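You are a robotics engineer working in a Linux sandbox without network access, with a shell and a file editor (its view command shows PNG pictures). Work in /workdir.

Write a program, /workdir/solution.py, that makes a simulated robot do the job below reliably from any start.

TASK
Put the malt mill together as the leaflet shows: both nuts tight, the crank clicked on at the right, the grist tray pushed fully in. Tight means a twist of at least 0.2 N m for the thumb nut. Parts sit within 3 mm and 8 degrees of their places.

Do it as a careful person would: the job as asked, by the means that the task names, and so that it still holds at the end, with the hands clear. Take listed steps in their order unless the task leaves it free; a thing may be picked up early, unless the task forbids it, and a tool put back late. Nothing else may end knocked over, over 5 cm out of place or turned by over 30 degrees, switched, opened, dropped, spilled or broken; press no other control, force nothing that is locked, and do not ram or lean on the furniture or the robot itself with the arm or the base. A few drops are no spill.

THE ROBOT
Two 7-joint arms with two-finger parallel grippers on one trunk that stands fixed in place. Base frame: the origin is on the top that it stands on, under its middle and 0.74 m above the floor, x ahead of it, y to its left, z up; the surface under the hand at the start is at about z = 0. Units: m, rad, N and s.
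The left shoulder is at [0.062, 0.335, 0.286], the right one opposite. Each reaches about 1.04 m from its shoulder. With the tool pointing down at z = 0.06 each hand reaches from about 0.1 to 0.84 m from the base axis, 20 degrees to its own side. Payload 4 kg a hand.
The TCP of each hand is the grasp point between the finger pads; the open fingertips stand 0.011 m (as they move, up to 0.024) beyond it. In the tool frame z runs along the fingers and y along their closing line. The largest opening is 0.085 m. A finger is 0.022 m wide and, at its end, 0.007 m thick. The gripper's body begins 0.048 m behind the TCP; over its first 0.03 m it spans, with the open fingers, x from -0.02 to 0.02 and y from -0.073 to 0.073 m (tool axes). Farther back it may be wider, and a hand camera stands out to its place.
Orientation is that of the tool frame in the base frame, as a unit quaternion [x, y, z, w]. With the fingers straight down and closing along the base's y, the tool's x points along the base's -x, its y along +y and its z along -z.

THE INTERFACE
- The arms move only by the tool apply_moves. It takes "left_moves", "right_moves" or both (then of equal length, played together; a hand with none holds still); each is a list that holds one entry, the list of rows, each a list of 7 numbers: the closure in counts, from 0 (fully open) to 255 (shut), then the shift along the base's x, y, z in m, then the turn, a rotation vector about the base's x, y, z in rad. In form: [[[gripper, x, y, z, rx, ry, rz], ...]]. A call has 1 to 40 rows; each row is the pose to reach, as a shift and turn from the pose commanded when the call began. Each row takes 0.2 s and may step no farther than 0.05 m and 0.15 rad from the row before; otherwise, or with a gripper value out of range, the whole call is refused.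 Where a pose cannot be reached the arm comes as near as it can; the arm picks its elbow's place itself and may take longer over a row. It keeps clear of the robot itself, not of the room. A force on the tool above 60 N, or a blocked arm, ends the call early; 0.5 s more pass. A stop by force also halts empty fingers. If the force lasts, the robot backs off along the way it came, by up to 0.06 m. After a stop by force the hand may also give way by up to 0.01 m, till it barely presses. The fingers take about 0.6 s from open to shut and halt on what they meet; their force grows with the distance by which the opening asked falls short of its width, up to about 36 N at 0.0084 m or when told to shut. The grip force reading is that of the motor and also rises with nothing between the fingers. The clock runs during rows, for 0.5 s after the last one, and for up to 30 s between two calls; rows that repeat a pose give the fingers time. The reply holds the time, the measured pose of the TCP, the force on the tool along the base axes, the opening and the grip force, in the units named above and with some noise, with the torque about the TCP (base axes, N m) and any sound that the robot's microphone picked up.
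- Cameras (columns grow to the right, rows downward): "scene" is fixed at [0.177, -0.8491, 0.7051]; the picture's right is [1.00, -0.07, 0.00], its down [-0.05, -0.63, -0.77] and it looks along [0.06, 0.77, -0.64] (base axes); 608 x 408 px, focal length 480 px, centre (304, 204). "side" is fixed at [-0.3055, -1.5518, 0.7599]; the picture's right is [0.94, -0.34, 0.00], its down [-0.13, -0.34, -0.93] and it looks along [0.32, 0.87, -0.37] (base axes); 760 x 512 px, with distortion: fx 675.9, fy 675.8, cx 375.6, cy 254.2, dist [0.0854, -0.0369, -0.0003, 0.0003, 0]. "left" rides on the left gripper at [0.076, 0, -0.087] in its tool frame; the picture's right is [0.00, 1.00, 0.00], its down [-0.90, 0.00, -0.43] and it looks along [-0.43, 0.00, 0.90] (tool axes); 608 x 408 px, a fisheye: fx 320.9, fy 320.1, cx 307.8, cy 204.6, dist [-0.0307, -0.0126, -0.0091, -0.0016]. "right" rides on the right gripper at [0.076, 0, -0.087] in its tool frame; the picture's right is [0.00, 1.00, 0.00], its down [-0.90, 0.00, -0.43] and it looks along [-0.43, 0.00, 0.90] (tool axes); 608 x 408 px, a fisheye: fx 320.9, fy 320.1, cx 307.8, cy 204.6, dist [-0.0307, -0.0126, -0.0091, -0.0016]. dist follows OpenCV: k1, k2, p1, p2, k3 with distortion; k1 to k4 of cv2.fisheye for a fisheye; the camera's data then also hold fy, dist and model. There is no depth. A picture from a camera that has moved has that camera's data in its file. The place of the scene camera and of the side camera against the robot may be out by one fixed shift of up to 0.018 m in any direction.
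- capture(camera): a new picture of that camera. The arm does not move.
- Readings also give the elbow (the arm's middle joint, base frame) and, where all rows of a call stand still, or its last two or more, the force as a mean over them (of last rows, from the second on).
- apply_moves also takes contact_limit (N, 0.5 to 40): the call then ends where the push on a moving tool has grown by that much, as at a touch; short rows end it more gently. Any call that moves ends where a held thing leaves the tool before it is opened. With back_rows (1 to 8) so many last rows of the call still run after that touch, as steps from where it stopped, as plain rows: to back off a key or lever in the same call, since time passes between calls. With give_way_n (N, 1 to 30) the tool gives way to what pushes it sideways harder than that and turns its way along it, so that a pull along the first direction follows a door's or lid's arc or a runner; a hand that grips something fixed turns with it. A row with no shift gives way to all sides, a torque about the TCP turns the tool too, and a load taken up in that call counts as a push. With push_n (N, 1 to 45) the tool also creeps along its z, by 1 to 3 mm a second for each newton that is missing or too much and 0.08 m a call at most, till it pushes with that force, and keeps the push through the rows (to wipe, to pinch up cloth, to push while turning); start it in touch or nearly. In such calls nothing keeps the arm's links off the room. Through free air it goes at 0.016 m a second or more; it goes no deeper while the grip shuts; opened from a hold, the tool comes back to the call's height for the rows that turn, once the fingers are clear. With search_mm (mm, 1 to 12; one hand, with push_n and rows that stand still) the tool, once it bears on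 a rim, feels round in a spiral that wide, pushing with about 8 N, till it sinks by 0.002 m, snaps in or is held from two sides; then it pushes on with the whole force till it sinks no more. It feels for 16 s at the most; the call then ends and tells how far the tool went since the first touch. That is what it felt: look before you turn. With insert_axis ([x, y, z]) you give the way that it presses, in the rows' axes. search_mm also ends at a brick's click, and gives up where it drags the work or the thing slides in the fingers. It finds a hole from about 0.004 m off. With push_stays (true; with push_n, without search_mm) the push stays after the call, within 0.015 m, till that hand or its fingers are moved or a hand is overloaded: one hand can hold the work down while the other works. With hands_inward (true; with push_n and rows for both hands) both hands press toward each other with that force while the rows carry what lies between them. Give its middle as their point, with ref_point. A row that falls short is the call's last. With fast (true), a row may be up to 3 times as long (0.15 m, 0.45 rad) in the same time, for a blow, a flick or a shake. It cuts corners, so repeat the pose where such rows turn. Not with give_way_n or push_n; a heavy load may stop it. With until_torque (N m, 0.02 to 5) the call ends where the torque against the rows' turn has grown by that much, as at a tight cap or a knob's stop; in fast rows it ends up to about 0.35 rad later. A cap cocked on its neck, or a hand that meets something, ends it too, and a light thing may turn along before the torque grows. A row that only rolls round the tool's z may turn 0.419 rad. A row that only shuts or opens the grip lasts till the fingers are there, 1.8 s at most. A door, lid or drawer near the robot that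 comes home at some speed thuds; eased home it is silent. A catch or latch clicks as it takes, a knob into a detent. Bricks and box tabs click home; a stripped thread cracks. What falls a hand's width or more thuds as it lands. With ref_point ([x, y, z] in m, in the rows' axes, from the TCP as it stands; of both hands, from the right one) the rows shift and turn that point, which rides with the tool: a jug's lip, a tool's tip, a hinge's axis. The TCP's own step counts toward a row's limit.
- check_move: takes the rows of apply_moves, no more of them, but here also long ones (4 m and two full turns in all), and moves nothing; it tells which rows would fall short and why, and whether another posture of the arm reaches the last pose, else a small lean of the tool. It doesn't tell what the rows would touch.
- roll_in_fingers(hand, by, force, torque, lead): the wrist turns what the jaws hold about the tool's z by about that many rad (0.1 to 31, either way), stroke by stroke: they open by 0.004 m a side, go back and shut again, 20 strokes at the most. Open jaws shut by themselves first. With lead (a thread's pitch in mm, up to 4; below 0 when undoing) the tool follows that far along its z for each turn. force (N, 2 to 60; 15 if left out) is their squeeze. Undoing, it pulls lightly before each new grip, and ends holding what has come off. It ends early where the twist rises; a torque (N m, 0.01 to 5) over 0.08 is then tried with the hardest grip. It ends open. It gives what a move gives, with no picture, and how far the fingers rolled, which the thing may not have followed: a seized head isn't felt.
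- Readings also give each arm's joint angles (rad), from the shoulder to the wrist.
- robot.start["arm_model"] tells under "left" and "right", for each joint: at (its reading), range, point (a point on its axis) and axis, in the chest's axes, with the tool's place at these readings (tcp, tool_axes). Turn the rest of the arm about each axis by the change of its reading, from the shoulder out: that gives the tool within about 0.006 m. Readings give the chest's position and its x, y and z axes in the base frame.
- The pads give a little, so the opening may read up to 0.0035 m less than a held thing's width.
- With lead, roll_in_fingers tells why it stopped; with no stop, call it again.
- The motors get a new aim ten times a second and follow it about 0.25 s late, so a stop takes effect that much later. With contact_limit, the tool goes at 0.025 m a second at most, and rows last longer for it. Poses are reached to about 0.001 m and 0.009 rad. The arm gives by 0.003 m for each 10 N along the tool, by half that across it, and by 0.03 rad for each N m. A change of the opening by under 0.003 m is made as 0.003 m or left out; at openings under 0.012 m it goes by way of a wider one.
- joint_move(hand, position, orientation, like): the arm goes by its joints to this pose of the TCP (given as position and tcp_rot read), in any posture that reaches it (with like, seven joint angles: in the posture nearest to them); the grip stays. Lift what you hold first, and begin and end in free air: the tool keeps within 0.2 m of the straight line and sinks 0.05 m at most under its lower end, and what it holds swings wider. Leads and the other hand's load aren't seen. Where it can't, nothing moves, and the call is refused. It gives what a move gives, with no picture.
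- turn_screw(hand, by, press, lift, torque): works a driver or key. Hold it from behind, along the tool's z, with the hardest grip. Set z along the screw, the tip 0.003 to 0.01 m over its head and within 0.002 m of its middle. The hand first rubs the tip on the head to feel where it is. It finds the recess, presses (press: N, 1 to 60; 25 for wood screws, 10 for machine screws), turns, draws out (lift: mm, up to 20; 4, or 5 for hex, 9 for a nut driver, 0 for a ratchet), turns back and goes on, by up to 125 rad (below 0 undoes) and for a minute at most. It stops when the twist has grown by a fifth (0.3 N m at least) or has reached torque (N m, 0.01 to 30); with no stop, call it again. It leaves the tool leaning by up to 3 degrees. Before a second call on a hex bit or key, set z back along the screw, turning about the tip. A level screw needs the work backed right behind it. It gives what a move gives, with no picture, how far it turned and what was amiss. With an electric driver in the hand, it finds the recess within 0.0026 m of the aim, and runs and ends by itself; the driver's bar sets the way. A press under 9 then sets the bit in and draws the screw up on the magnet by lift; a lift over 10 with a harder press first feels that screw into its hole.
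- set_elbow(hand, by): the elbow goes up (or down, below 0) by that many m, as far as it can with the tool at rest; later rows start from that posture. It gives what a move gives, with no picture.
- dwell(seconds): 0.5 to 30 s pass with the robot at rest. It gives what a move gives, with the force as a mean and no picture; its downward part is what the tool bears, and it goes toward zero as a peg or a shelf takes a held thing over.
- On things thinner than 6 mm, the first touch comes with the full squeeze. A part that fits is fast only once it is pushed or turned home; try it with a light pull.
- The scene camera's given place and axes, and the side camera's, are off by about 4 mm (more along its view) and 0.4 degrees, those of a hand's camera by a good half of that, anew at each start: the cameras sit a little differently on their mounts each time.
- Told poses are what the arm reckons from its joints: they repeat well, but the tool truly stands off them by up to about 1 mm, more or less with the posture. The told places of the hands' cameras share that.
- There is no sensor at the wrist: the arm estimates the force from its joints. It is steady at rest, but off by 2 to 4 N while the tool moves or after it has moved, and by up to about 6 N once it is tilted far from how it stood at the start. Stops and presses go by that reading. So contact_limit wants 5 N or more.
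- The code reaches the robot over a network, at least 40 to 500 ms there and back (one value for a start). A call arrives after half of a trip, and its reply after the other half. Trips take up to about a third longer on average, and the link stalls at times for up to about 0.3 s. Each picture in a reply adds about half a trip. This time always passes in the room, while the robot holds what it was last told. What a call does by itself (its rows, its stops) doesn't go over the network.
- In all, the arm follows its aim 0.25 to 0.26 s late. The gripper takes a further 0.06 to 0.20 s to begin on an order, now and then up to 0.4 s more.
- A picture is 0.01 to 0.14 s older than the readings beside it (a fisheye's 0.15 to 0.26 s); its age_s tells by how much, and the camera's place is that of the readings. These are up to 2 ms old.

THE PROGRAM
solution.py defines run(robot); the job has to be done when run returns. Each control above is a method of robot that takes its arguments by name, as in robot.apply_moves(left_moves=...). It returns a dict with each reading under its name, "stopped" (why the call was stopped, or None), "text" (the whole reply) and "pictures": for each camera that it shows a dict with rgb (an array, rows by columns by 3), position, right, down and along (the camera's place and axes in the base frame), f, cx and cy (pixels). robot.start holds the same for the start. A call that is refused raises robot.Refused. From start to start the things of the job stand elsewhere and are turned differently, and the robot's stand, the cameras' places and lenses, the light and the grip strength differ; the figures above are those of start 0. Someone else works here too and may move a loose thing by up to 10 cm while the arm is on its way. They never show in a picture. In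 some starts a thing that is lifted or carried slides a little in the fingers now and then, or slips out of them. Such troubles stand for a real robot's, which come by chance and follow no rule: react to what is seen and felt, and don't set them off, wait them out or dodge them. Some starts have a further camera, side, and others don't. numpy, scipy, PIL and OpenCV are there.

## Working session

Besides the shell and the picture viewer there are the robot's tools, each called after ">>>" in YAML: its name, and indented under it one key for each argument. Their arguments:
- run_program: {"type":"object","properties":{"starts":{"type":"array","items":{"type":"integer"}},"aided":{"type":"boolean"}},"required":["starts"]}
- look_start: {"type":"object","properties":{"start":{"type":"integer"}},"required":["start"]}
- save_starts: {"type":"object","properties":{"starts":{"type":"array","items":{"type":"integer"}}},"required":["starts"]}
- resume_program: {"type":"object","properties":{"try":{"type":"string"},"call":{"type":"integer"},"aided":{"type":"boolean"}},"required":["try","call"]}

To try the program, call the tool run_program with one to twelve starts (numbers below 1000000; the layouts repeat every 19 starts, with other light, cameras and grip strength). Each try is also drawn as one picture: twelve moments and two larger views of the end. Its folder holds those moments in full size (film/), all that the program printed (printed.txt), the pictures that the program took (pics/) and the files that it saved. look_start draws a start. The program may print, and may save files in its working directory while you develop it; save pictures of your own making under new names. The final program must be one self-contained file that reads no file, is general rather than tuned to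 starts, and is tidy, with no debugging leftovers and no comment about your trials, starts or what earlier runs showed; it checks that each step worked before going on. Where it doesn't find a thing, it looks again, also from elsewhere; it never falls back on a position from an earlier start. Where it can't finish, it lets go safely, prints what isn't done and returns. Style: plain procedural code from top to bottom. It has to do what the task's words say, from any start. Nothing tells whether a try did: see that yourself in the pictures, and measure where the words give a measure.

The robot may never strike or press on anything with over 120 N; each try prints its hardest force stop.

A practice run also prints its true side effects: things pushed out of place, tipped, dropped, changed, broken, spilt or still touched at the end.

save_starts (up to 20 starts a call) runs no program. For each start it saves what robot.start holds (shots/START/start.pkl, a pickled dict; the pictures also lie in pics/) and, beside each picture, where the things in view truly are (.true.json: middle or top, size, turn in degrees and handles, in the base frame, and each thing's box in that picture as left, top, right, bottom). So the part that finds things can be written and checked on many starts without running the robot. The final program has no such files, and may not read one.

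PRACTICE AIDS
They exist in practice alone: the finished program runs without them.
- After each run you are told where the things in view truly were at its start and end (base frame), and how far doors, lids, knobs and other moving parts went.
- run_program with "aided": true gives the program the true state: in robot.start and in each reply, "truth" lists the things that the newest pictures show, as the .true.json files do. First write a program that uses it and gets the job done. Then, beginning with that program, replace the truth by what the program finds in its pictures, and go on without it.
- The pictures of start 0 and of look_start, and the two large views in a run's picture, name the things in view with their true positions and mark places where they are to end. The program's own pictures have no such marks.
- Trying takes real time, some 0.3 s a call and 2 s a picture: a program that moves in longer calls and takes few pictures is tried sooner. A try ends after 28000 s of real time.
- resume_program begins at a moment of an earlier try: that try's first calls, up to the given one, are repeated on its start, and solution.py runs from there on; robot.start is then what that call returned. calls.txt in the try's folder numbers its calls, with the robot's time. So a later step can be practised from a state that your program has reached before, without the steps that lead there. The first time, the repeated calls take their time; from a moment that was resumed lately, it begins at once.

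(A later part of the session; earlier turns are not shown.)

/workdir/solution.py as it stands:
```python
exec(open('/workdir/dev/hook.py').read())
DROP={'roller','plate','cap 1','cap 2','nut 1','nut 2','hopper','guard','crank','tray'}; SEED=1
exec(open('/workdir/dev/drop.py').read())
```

```bash
cd /workdir; cat src/f_job.py
```

```text
# ---------------------------------------------------------------- taking and putting

IN_HAND = [2 * MM, 0.4 * MM, 1.5 * MM, 0.015, 0.05, 0.015]
SEATED = [2 * MM, 2 * MM, 1.5 * MM, 0.03, 0.03, 0.03]


def push(hand, end, way, beyond=0.012, limit=10):
    """Go slowly to a pose and beyond it along a direction, till the tool meets something; returns how far it is short."""
    move(hand, flat(*way * beyond) @ end, 0.005, contact_limit=limit)
    return (end - tool(hand))[:3, 3] @ way


def frame_shift(view):
    """How this hand last saw the frame stand against its noted pose, which makes up for the arm's own small error."""
    T, backing = fit("frame", [view], things["frame"], [1.2 * MM, 1.2 * MM, 0.5 * MM, 0, 0, 0.004], 6)
    if backing > 0.3:
        state["shift"][view["hand"]] = T @ inv(things["frame"])
    return state["shift"][view["hand"]]


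def pick(name, hand, way):
    """Look at a part from where the hand comes in, and lift it."""
    set_fingers(hand, OPEN)
    travel(hand, backed(things[name] @ way["tool"], 0.09))
    round_on_top = kind_of(name) == "nut" and abs(things[name][2, 2]) > 0.9
    T, backing = fit(name, [look(hand)], things[name], LYING[:5] + [0 if round_on_top else 0.08], 12)
    if backing < 0.55 * min(0.42, SURE.get(kind_of(name), 0.55)):
        raise Stuck("it is not where it was")
    things[name], grip = T, T @ way["tool"]
    set_fingers(hand, way["open"] * MM)
    move(hand, backed(grip, 0.04))
    if push(hand, grip, grip[:3, 2], 0) > 3 * MM:
        raise Stuck("the fingers met something on their way down")
    set_fingers(hand, 0)
    if not max(way["width"] / 2, way["width"] - 4 * MM) < reading(hand, "width") < way["width"] + 3 * MM:
        raise Stuck("the fingers did not close on it as they should")
    missed = (inv(grip) @ tool(hand))[:3, 3] * [1, 0, 1]
    state["load"] = {**way, "name": name, "from": T, "tool": way["tool"] @ pose(missed)}
    move(hand, raised(tool(hand), 0.03), 0.015)
    check_hold(hand)


def take(name, goals, off):
    """Pick a part up in a way that serves for one of the goals, after shifting or turning it over if need be.

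    Returns the hand and the goal."""
    for _ in range(4):
        plan = choose(name, goals, off)
        if plan:
            pick(name, *plan[:2])
            return plan[0], plan[2]
        spots = free_spots(name)
        plan = choose(name, spots, 0.03 * Z, goals) or choose(name, spots, 0.03 * Z)
        if plan is None:
            raise Stuck("no hand can take it")
        pick(name, *plan[:2])
        set_down(plan[0], plan[2])
    raise Stuck("no grasp serves for its seat")


def bring(hand, goal, off):
    """Carry the load to this shift off its goal, and line it up by sight; returns the tool's pose at the goal."""
    load, name = state["load"], state["load"]["name"]
    travel(hand, flat(*off) @ goal @ load["tool"])
    for _ in range(3):
        view = look(hand)
        T, backing = fit(name, [view], things[name], IN_HAND, 14, view["tool"])
        if backing > 0.25:
            things[name], load["tool"] = T, inv(T) @ view["tool"]
        end = frame_shift(view) @ goal @ load["tool"]
        near = distance(tool(hand), flat(*off) @ end) < 3 * MM
        settle(hand, flat(*off) @ end)
        check_hold(hand)
        if near:
            break
    return end


def insert(hand, goal, off, beyond=0.012):
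    """Lead the load to its goal from this shift off it; where it catches, feel for the way in, then look again."""
    way = -off / np.linalg.norm(off)
    for _ in range(3):
        end = bring(hand, goal, off)
        short = push(hand, end, way, beyond)
        check_hold(hand)
        if short > 2.5 * MM:
            play(hand, [tool(hand)] * 2, search_mm=3, push_n=10, insert_axis=way.tolist())
            check_hold(hand)
        short = (end - tool(hand))[:3, 3] @ way
        if short < 2.5 * MM:
            return
        move(hand, flat(*off + way * short) @ tool(hand), 0.015)
    raise Stuck("it does not go in")


def release(hand, away=None):
    """Open the fingers as far as there is room, and draw them back by this shift or else along their own axis."""
    load, T = state["load"], tool(hand)
    things[load["name"]], state["load"] = T @ inv(load["tool"]), None
    poses, least = [backed(T, by) for by in (0, 0.02, 0.06)], round(load["width"] / MM) + 4
    set_fingers(hand, MM * next((mm for mm in range(load["open"], least, -2) if hand_fits(poses, mm, load["name"])), least))
    move(hand, backed(T, 0.07) if away is None else flat(*away) @ T, 0.02)


def set_down(hand, spot):
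    name = state["load"]["name"]
    push(hand, bring(hand, spot, 0.03 * Z), -Z)
    release(hand)
    things[name] = spot


def sits(name, T, goal):
    return np.abs(bounds(name, T) - bounds(name, goal)).max() < 3 * MM


def check_seat(hand, name, goal):
    """Look at a part that was let go, and make sure that it sits on its seat."""
    set_fingers(hand, OPEN)
    view = look(hand)
    things[name], backing = fit(name, [view], goal, SEATED, 8)
    if backing < 0.25 or not sits(name, things[name], frame_shift(view) @ goal):
        raise Stuck("it does not sit on its seat")
    things[name] = goal


# ---------------------------------------------------------------- the steps of the leaflet

# kind -> (its seats in the frame in mm, its turns there, the height from which it is lowered)
SEATS = {"roller": ([(0, 0, 91.5)], [0], 0.04), "plate": ([(21, 0, 68)], [0, PI], 0.045),
         "cap": ([(0, 40, 98), (0, -40, 98)], [0, PI], 0.042),
         "nut": ([(-21, 40, 116), (-21, -40, 116)], np.arange(8) * PI / 4, 0.024),
         "hopper": ([(21, 0, 110)], [0, PI], 0.028), "guard": ([(21, 0, 174)], [0, PI], 0.034)}


def lower_in(name):
    """Lower a part onto a free seat of its kind."""
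    places, yaws, height = SEATS[kind_of(name)]
    twins = [T for other, T in things.items() if other != name and kind_of(other) == kind_of(name)]
    goals = [things["frame"] @ flat(*np.array(at) * MM, yaw) for at, yaw in product(places, yaws)]
    goals = [T for T in goals if all(distance(T, twin) > 0.015 for twin in twins)]
    if kind_of(name) == "cap":
        goals += [T @ pose((0, 0, 11.9 * MM), PI * X) for T in goals if abs(things[name][2, 2]) < 0.5]
    if not any(sits(name, things[name], goal) for goal in goals):
        hand, goal = take(name, [(T, 0) for T in goals], height * Z)
        insert(hand, goal, height * Z)
        release(hand)
        check_seat(hand, name, goal)


def spin(hand, angle, sink=0.0):
    """Let the tool sink a little along its axis, then roll it clockwise about that axis."""
    axis = tool(hand)[:3, 2]
    call("apply_moves", **{f"{hand}_moves": [[[state["closure"][hand], *(axis * sink).tolist(), *(axis * a).tolist()]
                                              for a in np.linspace(0, angle, int(abs(angle) / 0.38) + 2)]]})


def tighten(name):
    """Run a nut down its stud with a light grip, turn on till its twist is felt, and give it a firm last twist."""
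    hand, (x, y, z) = state["busy"], things[name][:3, 3]
    T = from_polar(hand, *polar(hand, aim((x, y, z + 3 * MM + fingertip(0.025))))[:3], 0, 0, 0)
    set_fingers(hand, OPEN)
    travel(hand, raised(T, 0.06))
    T[:2, 3] = fit(name, [look(hand)], things[name], [1.5 * MM, 1.5 * MM, 0, 0, 0, 0], 8)[0][:2, 3]
    set_fingers(hand, 0.035)
    if push(hand, T, -Z, 0) > 3 * MM:
        raise Stuck("the fingers met something on their way down")
    spin(hand, -2.2)
    for _ in range(8):
        set_fingers(hand, 0.021)
        spin(hand, 4.4)
        set_fingers(hand, 0.035)
        spin(hand, -4.4, 0.7 * MM)
    for _ in range(5):
        stopped = call("roll_in_fingers", hand=hand, by=4.0, force=60, torque=0.25, lead=1.0)["stopped"]
        state["closure"][hand] = closure_for(0.038)
        if "twist" in (stopped or ""):
            break
        spin(hand, -2.2 - SIDE[hand] * reading(hand, "joint angles")[6])
    else:
        raise Stuck("it does not come tight")
    call("roll_in_fingers", hand=hand, by=1.0, force=60, torque=0.42, lead=1.0)
    move(hand, raised(tool(hand), 0.07), 0.02)
    check_seat(hand, name, things["frame"] @ flat(*(inv(things["frame"]) @ things[name])[:2, 3], 0.11))


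def on_shaft(angle):
    """The crank's pose on the shaft; at angle 0 it hangs straight down."""
    return things["frame"] @ pose((0, -0.055, 0.0915), (0, PI / 2 + angle, 0))


def click_on(name):
    """Push the crank onto the roller's shaft till it clicks."""
    way = things["frame"][:3, 1]
    hand, goal = take(name, [(on_shaft(level + angle), abs(angle) / 2)
                             for level, angle in product((PI / 2, -PI / 2), (0, 0.2, -0.2))], -0.032 * way)
    state["readings"].pop("heard", None)
    insert(hand, goal, -0.032 * way)
    for limit in (20, 26, 32):
        if "snap" not in state["readings"].get("heard", ""):
            push(hand, tool(hand), way, 0.04, limit)
    if "snap" not in state["readings"].get("heard", ""):
        raise Stuck("it does not click")
    release(hand, (0, -0.05, 0.01))
    things[name] = on_shaft(0)


def let_hang(name):
    """Bring the crank's handle straight under the shaft, as the leaflet shows it."""
    def round_handle(angle):
        return aim(apply(on_shaft(angle), (0.06, -0.045, 0)), PI / 2, 0.55) @ flat(0, 0, 0.005 - fingertip(0.022))

    hand, before, lead = "right", flat(0, -0.05, 0.02), 0.0
    use(hand)
    set_fingers(hand, OPEN)
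    travel(hand, before @ round_handle(0))
    for allowed in (0.045, 0.045, 0.06, 0.06, 0.09, 0.13, 0.3):
        view = look(hand)
        T, backing = max((fit(name, [view], on_shaft(angle), [MM, 2 * MM, MM, 0, 0.1, 0], 6, on_shaft(0))
                          for angle in np.linspace(-0.6, 0.6, 13)), key=lambda found: found[1])
        angle = turn_of(inv(on_shaft(0)) @ T)[1]
        if backing < 0.22:
            break
        if abs(angle) < allowed:
            return
        lead = np.clip(lead - np.copysign(0.035, angle), -0.1, 0.1)
        set_fingers(hand, 0.045)
        move(hand, before @ round_handle(angle))
        move(hand, round_handle(angle), 0.005, contact_limit=10)
        set_fingers(hand, 0.022)
        move(hand, round_handle(lead), 0.005)
        set_fingers(hand, 0.045)
        move(hand, before @ round_handle(0), 0.02)
        set_fingers(hand, OPEN)
    raise Stuck("it does not hang on the shaft")


def slide_in(name):
    """Set the tray into the frame's opening."""
    off = -0.072 * things["frame"][:3, 0]
    hand, goal = take(name, [(things["frame"] @ flat(-0.027, 0, 0.01), 0)], off)
    insert(hand, goal, off, 0)
    push(hand, tool(hand), -Z, 0.018)
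    release(hand, (-0.03, 0, 0.04))


def push_home(name):
    """Push the tray in with shut fingers till it stops."""
    hand, way = state["busy"], things["frame"][:3, 0]
    T = things["frame"] @ aim((-0.0795, 0, 0.016), 0, 0.2) @ flat(0, 0, -fingertip(0))
    set_fingers(hand, 0)
    travel(hand, flat(*-0.045 * way) @ T)
    short = push(hand, T, way, limit=12)
    move(hand, flat(-0.04, 0, 0.03) @ T, 0.02)
    check_seat(hand, name, things["frame"] @ flat(0.001, 0, 0.004))
    if short > 2 * MM:
        raise Stuck("it stopped short")


STEPS = [(lower_in, "roller"), (lower_in, "plate"), (lower_in, "cap 1"), (lower_in, "cap 2"),
         (lower_in, "nut 1"), (tighten, "nut 1"), (lower_in, "nut 2"), (tighten, "nut 2"),
         (lower_in, "hopper"), (lower_in, "guard"), (click_on, "crank"), (let_hang, "crank"),
         (slide_in, "tray"), (push_home, "tray")]


def free_hand():
    """Put back what the busy hand holds, or else open it and draw it back."""
    hand = state["busy"]
    if state["load"]:
        set_down(hand, state["load"]["from"])
    else:
        set_fingers(hand, min(OPEN, reading(hand, "width") + 0.01))
        if room(hand, tool(hand), None) < 0.02:
            move(hand, backed(tool(hand), 0.05), 0.02)


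def persist(step, name):
    """Do a step; where it goes wrong, free the hand, look for the part if it is still loose, and begin again."""
    for attempt in range(8):
        try:
            if attempt:
                free_hand()
            if attempt > 1:
                park(state["busy"])
            if name not in things or (attempt and step in (lower_in, click_on, slide_in)):
                find_again(name)
            return step(name)
        except Stuck as trouble:
            print(f"{name}: {trouble}")
    raise Stuck(f"the {name} could not be put on")


def clear_hands():
    """Let go of everything, and take both hands out to the sides."""
    for action, *arguments in ((free_hand,), (park, "left"), (park, "right")):
        try:
            action(*arguments)
        except (Stuck, state["robot"].Refused) as trouble:
            print(trouble)


def run(robot):
    things.clear()
    things["trunk"] = np.eye(4)
    state.update(robot=robot, readings=dict(robot.start), busy=None, load=None,
                 mount={hand: np.eye(4) for hand in SIDE}, shift={hand: np.eye(4) for hand in SIDE},
                 closure={hand: closure_for(robot.start[f"{hand}_width"]) for hand in SIDE})
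    steps = list(STEPS)
    try:
        survey()
        while steps:
            persist(*steps[0])
            steps.pop(0)
        print("The mill is put together.")
    except (Stuck, robot.Refused) as trouble:
        print(f"Not done ({trouble}):", ", ".join(dict.fromkeys(name for _, name in steps)))
    clear_hands()
```

```bash
cd /workdir; cat dev/hook.py; echo ------; cat dev/drop.py; echo ------; cat dev/p1.py; echo -----; cat dev/digest.sh; echo ----; cat dev/load.py; ls runs
```

```text
# development wrapper: logs calls, fits and truth into log.txt, and keeps the views
exec(open('/workdir/dev/load.py').read())
import traceback,builtins,copy,os
LOG=open('log.txt','w'); VIEWS=[]; SNAP={}; NCALL=[0]; TRUTH={}; T0=time.time(); LIMIT=2400
class TimeUp(BaseException): pass
def log(*a): builtins.print(*a,file=LOG,flush=True)
def print(*a): log('PRINT',*a); builtins.print(*[str(x)[:150] for x in a])
def mm(v): return '('+','.join(f'{x/MM:.1f}' for x in v)+')'
def m0(v): return '('+','.join(f'{x/MM:.0f}' for x in v)+')'
def dg(v): return '('+','.join(f'{np.degrees(x):.1f}' for x in v)+')'
def middle_of(name,T): b=shape(kind_of(name)); return apply(T,(b['low']+b['high'])/2)
class Proxy:
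    def __init__(s,r): s.r=r
    def __getattr__(s,k): return getattr(s.r,k)
    def capture(s,camera):
        r=s.r.capture(camera=camera)
        for t in r.get('truth',[]): TRUTH[t['name'],tuple(t['centre'])]=t
        return r
_call=call
def call(control,**a):
    if time.time()-T0>LIMIT: raise TimeUp
    r=_call(control,**a); NCALL[0]+=1
    h=a.get('hand') or ('left' if 'left_moves' in a else 'right')
    if r['stopped'] or 'heard' in r or control=='roll_in_fingers' or 'contact_limit' in a or 'push_n' in a:
        ex={k:v for k,v in r.items() if not k.startswith(('left','right','chest','text','truth','pictures','stop','arm_model')) and k!='t'}
        log(f"    {control[:5]} t{r['t']} {h[0]} p{mm(r[h+'_position'])} F{r[h+'_force']} w{r[h+'_width']/MM:.1f} q{np.round(r[h+'_joint angles'],1)}",ex,'touch' if 'force on the tool changed' in (r['stopped'] or '') else (r['stopped'] or '')[:150])
        if 'search_mm' in a: log('      ',[l for l in r['text'].split('\n') if not l.startswith(('left','right','chest','t:'))])
    return r
_look=look
def look(hand):
    v=_look(hand); v['id']=len(VIEWS); v['t']=state['readings']['t']; v['fits']=[]; v['things']=dict(things); v['mount']=dict(state['mount'])
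    VIEWS.append({**{k:x for k,x in v.items() if k not in('image','fresh')},'rgb':cv2.imencode('.png',v['rgb'])[1]})
    return v
_fit=fit; QUIET=[0]
def fit(name,views,T,spread,slack=0,axes=None):
    U,b=_fit(name,views,T,spread,slack,axes)
    if not QUIET[0]:
        A=pose(T[:3,3]) if axes is None else axes
        d=A[:3,:3].T@(U[:3,3]-T[:3,3]); r=A[:3,:3].T@turn_of(U@inv(T))
        log(f"    fit {name} v{[v['id'] for v in views]} b{b:.2f} d{mm(d)} r{dg(r)} at{mm(U[:3,3])}")
        for v in views: v['fits'].append((name,T,U,b))
    return U,b
CASES=[]
def _quiet(f):
    def g(*a,**k):
        QUIET[0]+=1; n=len(VIEWS); old=dict(things); t0=time.process_time()
        try: r=f(*a,**k)
        finally: QUIET[0]-=1
        if f.__name__=='find_parts': log('  parts',{n:mm(T[:2,3]) for n,T in things.items()})
        if f.__name__=='look_again' and any(things.get(n) is not old[n] for n in old): log('    moved',[(n,m0(old[n][:3,3]),n in things and m0(things[n][:3,3])) for n in old if things.get(n) is not old[n]])
        if f.__name__=='suspects': log('    suspects',[v['id'] for v in a[1]],[m0(p[0]) for p in r])
        if f.__name__=='closely':
            log('    closely',list(range(n,len(VIEWS))),m0(a[2]),round(r[0],2),r[1] is not None and (m0(middle_of(a[0],r[1])),tilt(r[1])),f'cpu {time.process_time()-t0:.0f}')
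            [v['fits'].append((a[0],r[1],r[1],r[0])) for v in VIEWS[n:] if r[1] is not None]
            CASES.append(dict(name=a[0],far=[v['id'] for v in a[1]],close=list(range(n,len(VIEWS))),place=a[2:],result=r,truth=truths(a[0])))
        return r
    return g
def truths(name): return [(t['centre'],t['yaw'],t['tilt']) for t in TRUTH.values() if kind_of(name) in t['name']]
def tilt(T): return round(np.degrees(np.arccos(np.clip(T[2,2],-1,1))))
for _n in ('find_parts','find_frame','find_leaflet','suspects','closely','look_again'): globals()[_n]=_quiet(globals()[_n])
_find_again=find_again
def find_again(name):
    TRUTH.clear()
    try: _find_again(name)
    finally: log('    truth',truths(name))
_choose=choose; _feasible=feasible; NF=[0]
def feasible(*a): NF[0]+=1; return _feasible(*a)
def choose(name,goals,off,*a):
    t0=time.process_time(); n=NF[0]; r=_choose(name,goals,off,*a)
    log(f'  choose {name} of {len(goals)} cpu {time.process_time()-t0:.1f} checks {NF[0]-n}',r and (r[0],'lean',180-tilt(things[name]@r[1]['tool']),180-tilt(r[2]@r[1]['tool']),'to',mm(r[2][:3,3]),tilt(r[2])))
    return r
def _trace(f):
    def g(*a,**k):
        log(f"{'' if f.__name__=='persist' else '  '}{f.__name__} t{state['readings']['t']}",*[getattr(x,'__name__',x) for x in a if isinstance(x,str) or callable(x)],*[f"cost {x['cost']:.1f} w{x['width']/MM:.0f}" for x in a if isinstance(x,dict)])
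        if f.__name__ in('persist','take'): SNAP[state['readings']['t']]=(getattr(a[0],'__name__','take'),a[f.__name__=='persist'],dict(things),copy.deepcopy({k:v for k,v in state.items() if k not in('robot','readings','overview')}))
        try: r=f(*a,**k)
        except Exception as e:
            if f.__name__=='persist' or not isinstance(e,Stuck): log('EXC',repr(e),'' if isinstance(e,Stuck) else traceback.format_exc()[-700:])
            raise
        if f.__name__=='calibrate': log('    ',round(r,2),mm(things['frame'][:3,3]),mm(state['mount'][a[0]][:3,3]))
        if f.__name__=='pick': log('    width',reading(a[1],'width'),'grip',reading(a[1],'grip_force'))
        return r
    g.__name__=f.__name__
    return g
for _n in ('persist','take','pick','bring','release','set_down','check_seat','free_hand','find_again','calibrate'): globals()[_n]=_trace(globals()[_n])
_run=run
def run(robot):
    try: _run(Proxy(robot))
    except TimeUp: print('time is up')
    finally:
        log('END t',state['readings']['t'],'real',round(time.time()-T0),state['readings'].get('stops so far'))
        pickle.dump((VIEWS,SNAP,CASES),open('views.pkl','wb'))
------
# development: lets chosen parts go in mid-carry
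import random
RND=random.Random(start_no()*7+SEED); DROPPED=set()
_play=play
def play(hand,poses,**o):
    L=state['load']
    if L and L['name'] in DROP and L['name'] not in DROPPED and len(poses)>8 and not o and distance(poses[0],poses[-1])>0.08:
        DROPPED.add(L['name'])
        k=RND.randint(2,min(22,len(poses)-1))
        rows=rows_for(hand,poses[:min(40,k+4)])
        rows=rows[:next((i for i,r in enumerate(rows) if np.linalg.norm(r[4:])>2.9),len(rows))]; k=min(k,len(rows)-1)
        for r in rows[k:]: r[0]=closure_for(L['width']+0.005)
        call('apply_moves',**{f'{hand}_moves':[rows]}); state['closure'][hand]=rows[-1][0]
        T=poses[k]@inv(L['tool'])
        rows=[[255,0,0,0,0,0,0]]; call('apply_moves',**{f'{hand}_moves':[rows]}); state['closure'][hand]=255.0
        log('DROP',L['name'],f'row {k}/{len(poses)} from',m0(T[:3,3]))
        return 'the held thing left the tool'
    return _play(hand,poses,**o)

_fa=find_again; _ov=overview; FAR=[]
_la=look_again
def look_again(): FAR[:]=_la(); return FAR
def overview(hand,shift=0.0):
    if shift and 'overview' in state: raise Stuck('not in the first round')
    return _ov(hand,shift)
def find_again(name):
    try: _fa(name)
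    except Stuck as e: log('   ',e)
    others=[middle_of(n,T) for n,T in things.items() if n!=name and kind_of(n)==kind_of(name)]
    tr=[np.array(t[0]) for t in truths(name)]
    tr=[t for t in tr if all(np.linalg.norm(t-o)>0.008 for o in others)]
    if not tr: log('FINDER no truth'); 
    elif name in things and min(np.linalg.norm(t-middle_of(name,things[name])) for t in tr)<0.005: log('FINDER ok')
    else:
        log('FINDER WRONG' if name in things else 'FINDER MISSED'); things.pop(name,None)
        m,T=closely(name,FAR,tr[-1],0.015,0.025 if tr[-1][2]<0.05 else 0.2)
        if T is not None: things[name]=T
    if name not in things: raise Stuck('it was not found')

STEPS=[s for s in STEPS if s[0].__name__ not in('tighten','let_hang')]
def persist(step,name):
    log('persist',step.__name__,name,'real',round(time.time()-T0))
    for attempt in range(4):
        try:
            if attempt: free_hand()
            if name not in things or (attempt and step in (lower_in, click_on, slide_in)): find_again(name)
            return step(name)
        except Stuck as trouble:
            print(f"{name}: {trouble}")
            if 'no hand' in str(trouble) or 'not found' in str(trouble): break
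    print('FAILED',name)
    try: free_hand()
    except Stuck: pass
def print(*a):
    log('PRINT',*a)
    if 'slipped' not in str(a[0]): builtins.print(*[str(x)[:110] for x in a])
------
# offline planning for random fallen poses.  usage: p1.py seed count [kinds]
exec(open('/workdir/dev/load.py').read())
import sys
feasible=lambda *a:True; use=lambda h:None
def tilt(T): return round(np.degrees(np.arccos(np.clip(T[2,2],-1,1))))
def m0(v): return '('+','.join(f'{x/MM:.0f}' for x in v)+')'
class Done(Exception): pass
OUT=[]
def pick(name,hand,way): OUT.append(f"{hand[0]}w{way['width']/MM:.0f}l{180-tilt(things[name]@way['tool'])}")
def set_down(hand,spot):
    if 30<tilt(spot)<50: spot=flat(*spot[:2,3])@rests(NAME)[0]
    things[NAME]=spot; OUT.append(f'>{tilt(spot)}')
def insert(hand,goal,off,b=0): raise Done
def nudge(name,hand,poses,end): things[name]=end; OUT.append('drag')
rd={}
for h in SIDE:
    T=from_polar(h,0.95*SIDE[h],0.33,0.40,0.5,0,0); rd.update({f'{h}_position':T[:3,3],f'{h}_tcp_rot':Rotation.from_matrix(T[:3,:3]).as_quat(),f'{h}_width':OPEN,f'{h}_joint angles':[0,0,0,0,0,0,0.5]})
ORDER=[(s,n) for s,n in STEPS if s in(lower_in,click_on,slide_in)]
def scene(seed,kinds):
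    global NAME
    rng=np.random.default_rng(seed); L=true_layout(int(rng.integers(19))); F=L['frame']; L['pipework']=F
    i=rng.choice([i for i,(s,n) in enumerate(ORDER) if not kinds or kind_of(n) in kinds]); step,NAME=ORDER[i]
    for s,n in ORDER[:i]:
        L[n]=on_shaft.__call__(0) if 0 else L[n]
        if s is lower_in: L[n]=F@flat(*np.array(SEATS[kind_of(n)][0][n.endswith('2')])*MM)
        else: L[n]=F@pose((0,-0.055,0.0915),(0,PI/2,0))
    things.clear(); things.update(L); state.update(readings=rd,busy='right',load=None)
    R=rests(NAME); k=int(rng.integers(len(R))); body=shape(kind_of(NAME)); a=L[NAME][:2,3]
    while 1:
        p=a+(F[:2,3]-a)*rng.uniform(0,1)+rng.normal(0,0.045,2); T=flat(*p,0,rng.uniform(-PI,PI))@R[k]
        if clearance(body,T,[NAME])>0 and p[0]>0.03: break
    if rng.uniform()<0.5:
        u=rng.normal(size=2); u*=0.002/np.linalg.norm(u)
        for _ in range(30):
            if clearance(body,flat(*u)@T,[NAME])<0: break
            T=flat(*u)@T
    things[NAME]=T; return step
if __name__=='__main__':
    seeds=range(int(sys.argv[1]),int(sys.argv[1])+int(sys.argv[2])); 
    for seed in seeds:
        step=scene(seed,sys.argv[3:]); T=things[NAME]; OUT.clear(); t0=time.time()
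        near=min((gap(shape(kind_of(NAME)),T,shape(kind_of(o)),U,0.1),o) for o,U in things.items() if o!=NAME)
        try: step(NAME)
        except Done: r='ok'
        except Stuck as e: r='STUCK '+str(e)
        print(seed,NAME,tilt(T),m0(bounds(NAME,T).mean(0)[:2]),f'{near[1]} {near[0]/MM:.0f}',' '.join(OUT),r,f'{time.time()-t0:.0f}s',flush=True)
-----
#!/bin/bash
# short form of a log
grep -E "DROP|PRINT|suspects|closely|choose|set_down|truth|moved|FINDER|EXC|END" runs/$1/log.txt | grep -v "slipped" | sed -e 's/\[\([0-9]*\)\(, [0-9]*\)\+\]/v\1/' -e "s/'//g" -e 's/  */ /g' -e 's/\.[0-9]\([,)]\)/\1/g' | cut -c1-${2:-150}
----
import glob,pickle,time
for _f in sorted(glob.glob('/workdir/src/[a-z]_*.py')): exec(compile(open(_f).read(),_f,'exec'))
np.set_printoptions(precision=4, suppress=True, linewidth=200)
def brief(h,tag=''):
    r=state['readings']; print(tag,h[0],'t',r['t'],'p',r[h+'_position'],'tw',round(twist_now(h),1),round(polar(h,tool(h))[3],1),'F',r[h+'_force'],'T',r[h+'_ft_torque'],'w',r[h+'_width'],'q',np.round(r[h+'_joint angles'],1),(r['stopped'] or '')[:90],r.pop('heard',''))
def where(name):
    r=state['robot'].capture(camera='scene'); print('   truth',name,[(t['centre'],t['yaw'],t['tilt'],t['foot_top_z']) for t in r.get('truth',[]) if name in t['name']])
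SHOTS=[]
def shot(h,name=None):
    r=state['robot'].capture(camera=h); p=r['pictures'][h]
    SHOTS.append((name,h,p,{k:v for k,v in {**state['readings'],**r}.items() if k not in('pictures','text')}))
def dump(name='shots.pkl'): pickle.dump(SHOTS,open(name,'wb'))
def begin(robot):
    state.update(robot=robot,readings=dict(robot.start),closure={h:float(np.clip(255*(1-robot.start[h+'_width']/0.0853),0,255)) for h in SIDE},busy='right',mount={h:np.eye(4) for h in SIDE})
def from_truth(L):
    out={}; D=np.radians
    for t in L:
        x,y,z=t['centre']; a=D(t['yaw']); n=t['name'].split()[-1]
        if n=='roller': out[n]=flat(x,y+0.0115,0.0225); out['cradle']=flat(x,y+0.0115); out['frame']=flat(x-0.049,y+0.2605); out['wall']=out['frame']; out['trunk']=np.eye(4)
        if n=='plate': out[n]=flat(x,y,0.004); out['rack']=flat(x,y)
        if n in('cap','nut'):
            k=n+' 1' if n+' 1' not in out else n+' 2'; out[k]=flat(x,y,0,a+PI/2)
        if n in('hopper','guard'): out[n]=flat(x,y,0,a+PI/2)
        if n=='crank': out[n]=flat(x,y,0.011,a)@flat(-0.030,0.0315)
        if n=='tray': out[n]=flat(x,y,0,a+PI/2)@flat(0.0115,0)
        if n=='leaflet' and y>-0.25: out[n]=flat(x,y,0,a+PI/2)@flat(-0.0965,0)
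    return out
def true_layout(k):
    import sys; sys.path.insert(0,'/workdir/dev'); from lay import layout
    return from_truth(layout(k%19).values())

def pack(views): return [{k:v for k,v in w.items() if k!='image'} for w in views]
def unpack(views):
    for v in views: v['image']=cv2.GaussianBlur(v['rgb'].astype(np.float32),(0,0),0.6); v['fresh']=np.ones(v['rgb'].shape[:2],np.float32)
    return views
def draw(view,items,scale=2,gamma=1.0):
    im=cv2.resize(view['rgb'][:,:,::-1],None,fx=scale,fy=scale,interpolation=cv2.INTER_CUBIC)
    im=(255*(im/255.)**gamma).astype(np.uint8)
    for name,T in items:
        i=visible(view,name,T)
        for u,v in (project(view,apply(inv(camera(view))@T,shape(kind_of(name))['points'][i]))+0.5)*scale-0.5:
            cv2.circle(im,(int(u*16),int(v*16)),14,(0,255,0),-1,cv2.LINE_AA,4)
    return im[::-1,::-1].copy()
def start_no():
    import os; return int(os.getcwd().split('start')[-1])

def pic_views(run,limit=None):
    import json,os
    out=[]
    for f in sorted(glob.glob(f'/workdir/runs/{run}/pics/*.json'),key=lambda f:int(os.path.basename(f).split('_')[0]))[:limit]:
        n,h=os.path.basename(f)[:-5].split('_')[:2]
        if h not in SIDE or int(n)==0 or 'true' in f: continue
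        v=json.load(open(f)); v['rgb']=cv2.imread(f[:-5]+'.png')[:,:,::-1].copy()
        axes=Rotation.from_matrix(np.stack([v['right'],v['down'],v['along']],1)); told=pose(v['position'],axes.as_rotvec())
        cam=np.eye(4); cam[:3,:3]=Rotation.from_matrix(np.stack([[0,1,0],[-0.904,0,-0.4275],[-0.4275,0,0.904]],1)).as_matrix(); cam[:3,3]=(0.076,0,-0.087)
        v.update(hand=h,told=told,tool=told@inv(cam),width=85,id=int(n)); out.append(v)
    return unpack(out)
002_start0
003_start10
004_start10
005_start10
006_start10
007_start10
008_start10
009_start10
010_start10
011_start10
012_start10
013_start10
014_start19
014_start20
014_start21
014_start22
014_start23
014_start24
014_start25
014_start26
014_start27
015_start1
015_start10
015_start4
016_start1
016_start10
016_start4
017_start4
018_start4
019_start38
019_start40
019_start41
019_start42
019_start43
019_start44
019_start45
019_start46
019_start47
019_start49
019_start50
019_start51
020_start38
020_start40
021_start39
021_start48
021_start52
021_start53
021_start54
021_start55
021_start56
021_start58
022_start38
022_start40
022_start47
022_start50
023_start100
023_start101
023_start102
023_start103
023_start104
023_start105
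023_start106
023_start107
023_start108
023_start109
023_start110
023_start111
024_start38
025_start102
025_start103
025_start108
025_start110
025_start112
025_start113
025_start114
025_start115
025_start116
025_start117
025_start118
025_start119
026_start110
026_start118
```

```bash
cd /workdir; echo "exec(open('/workdir/dev/hook.py').read())" > solution.py; cat solution.py
```

```text
exec(open('/workdir/dev/hook.py').read())
```

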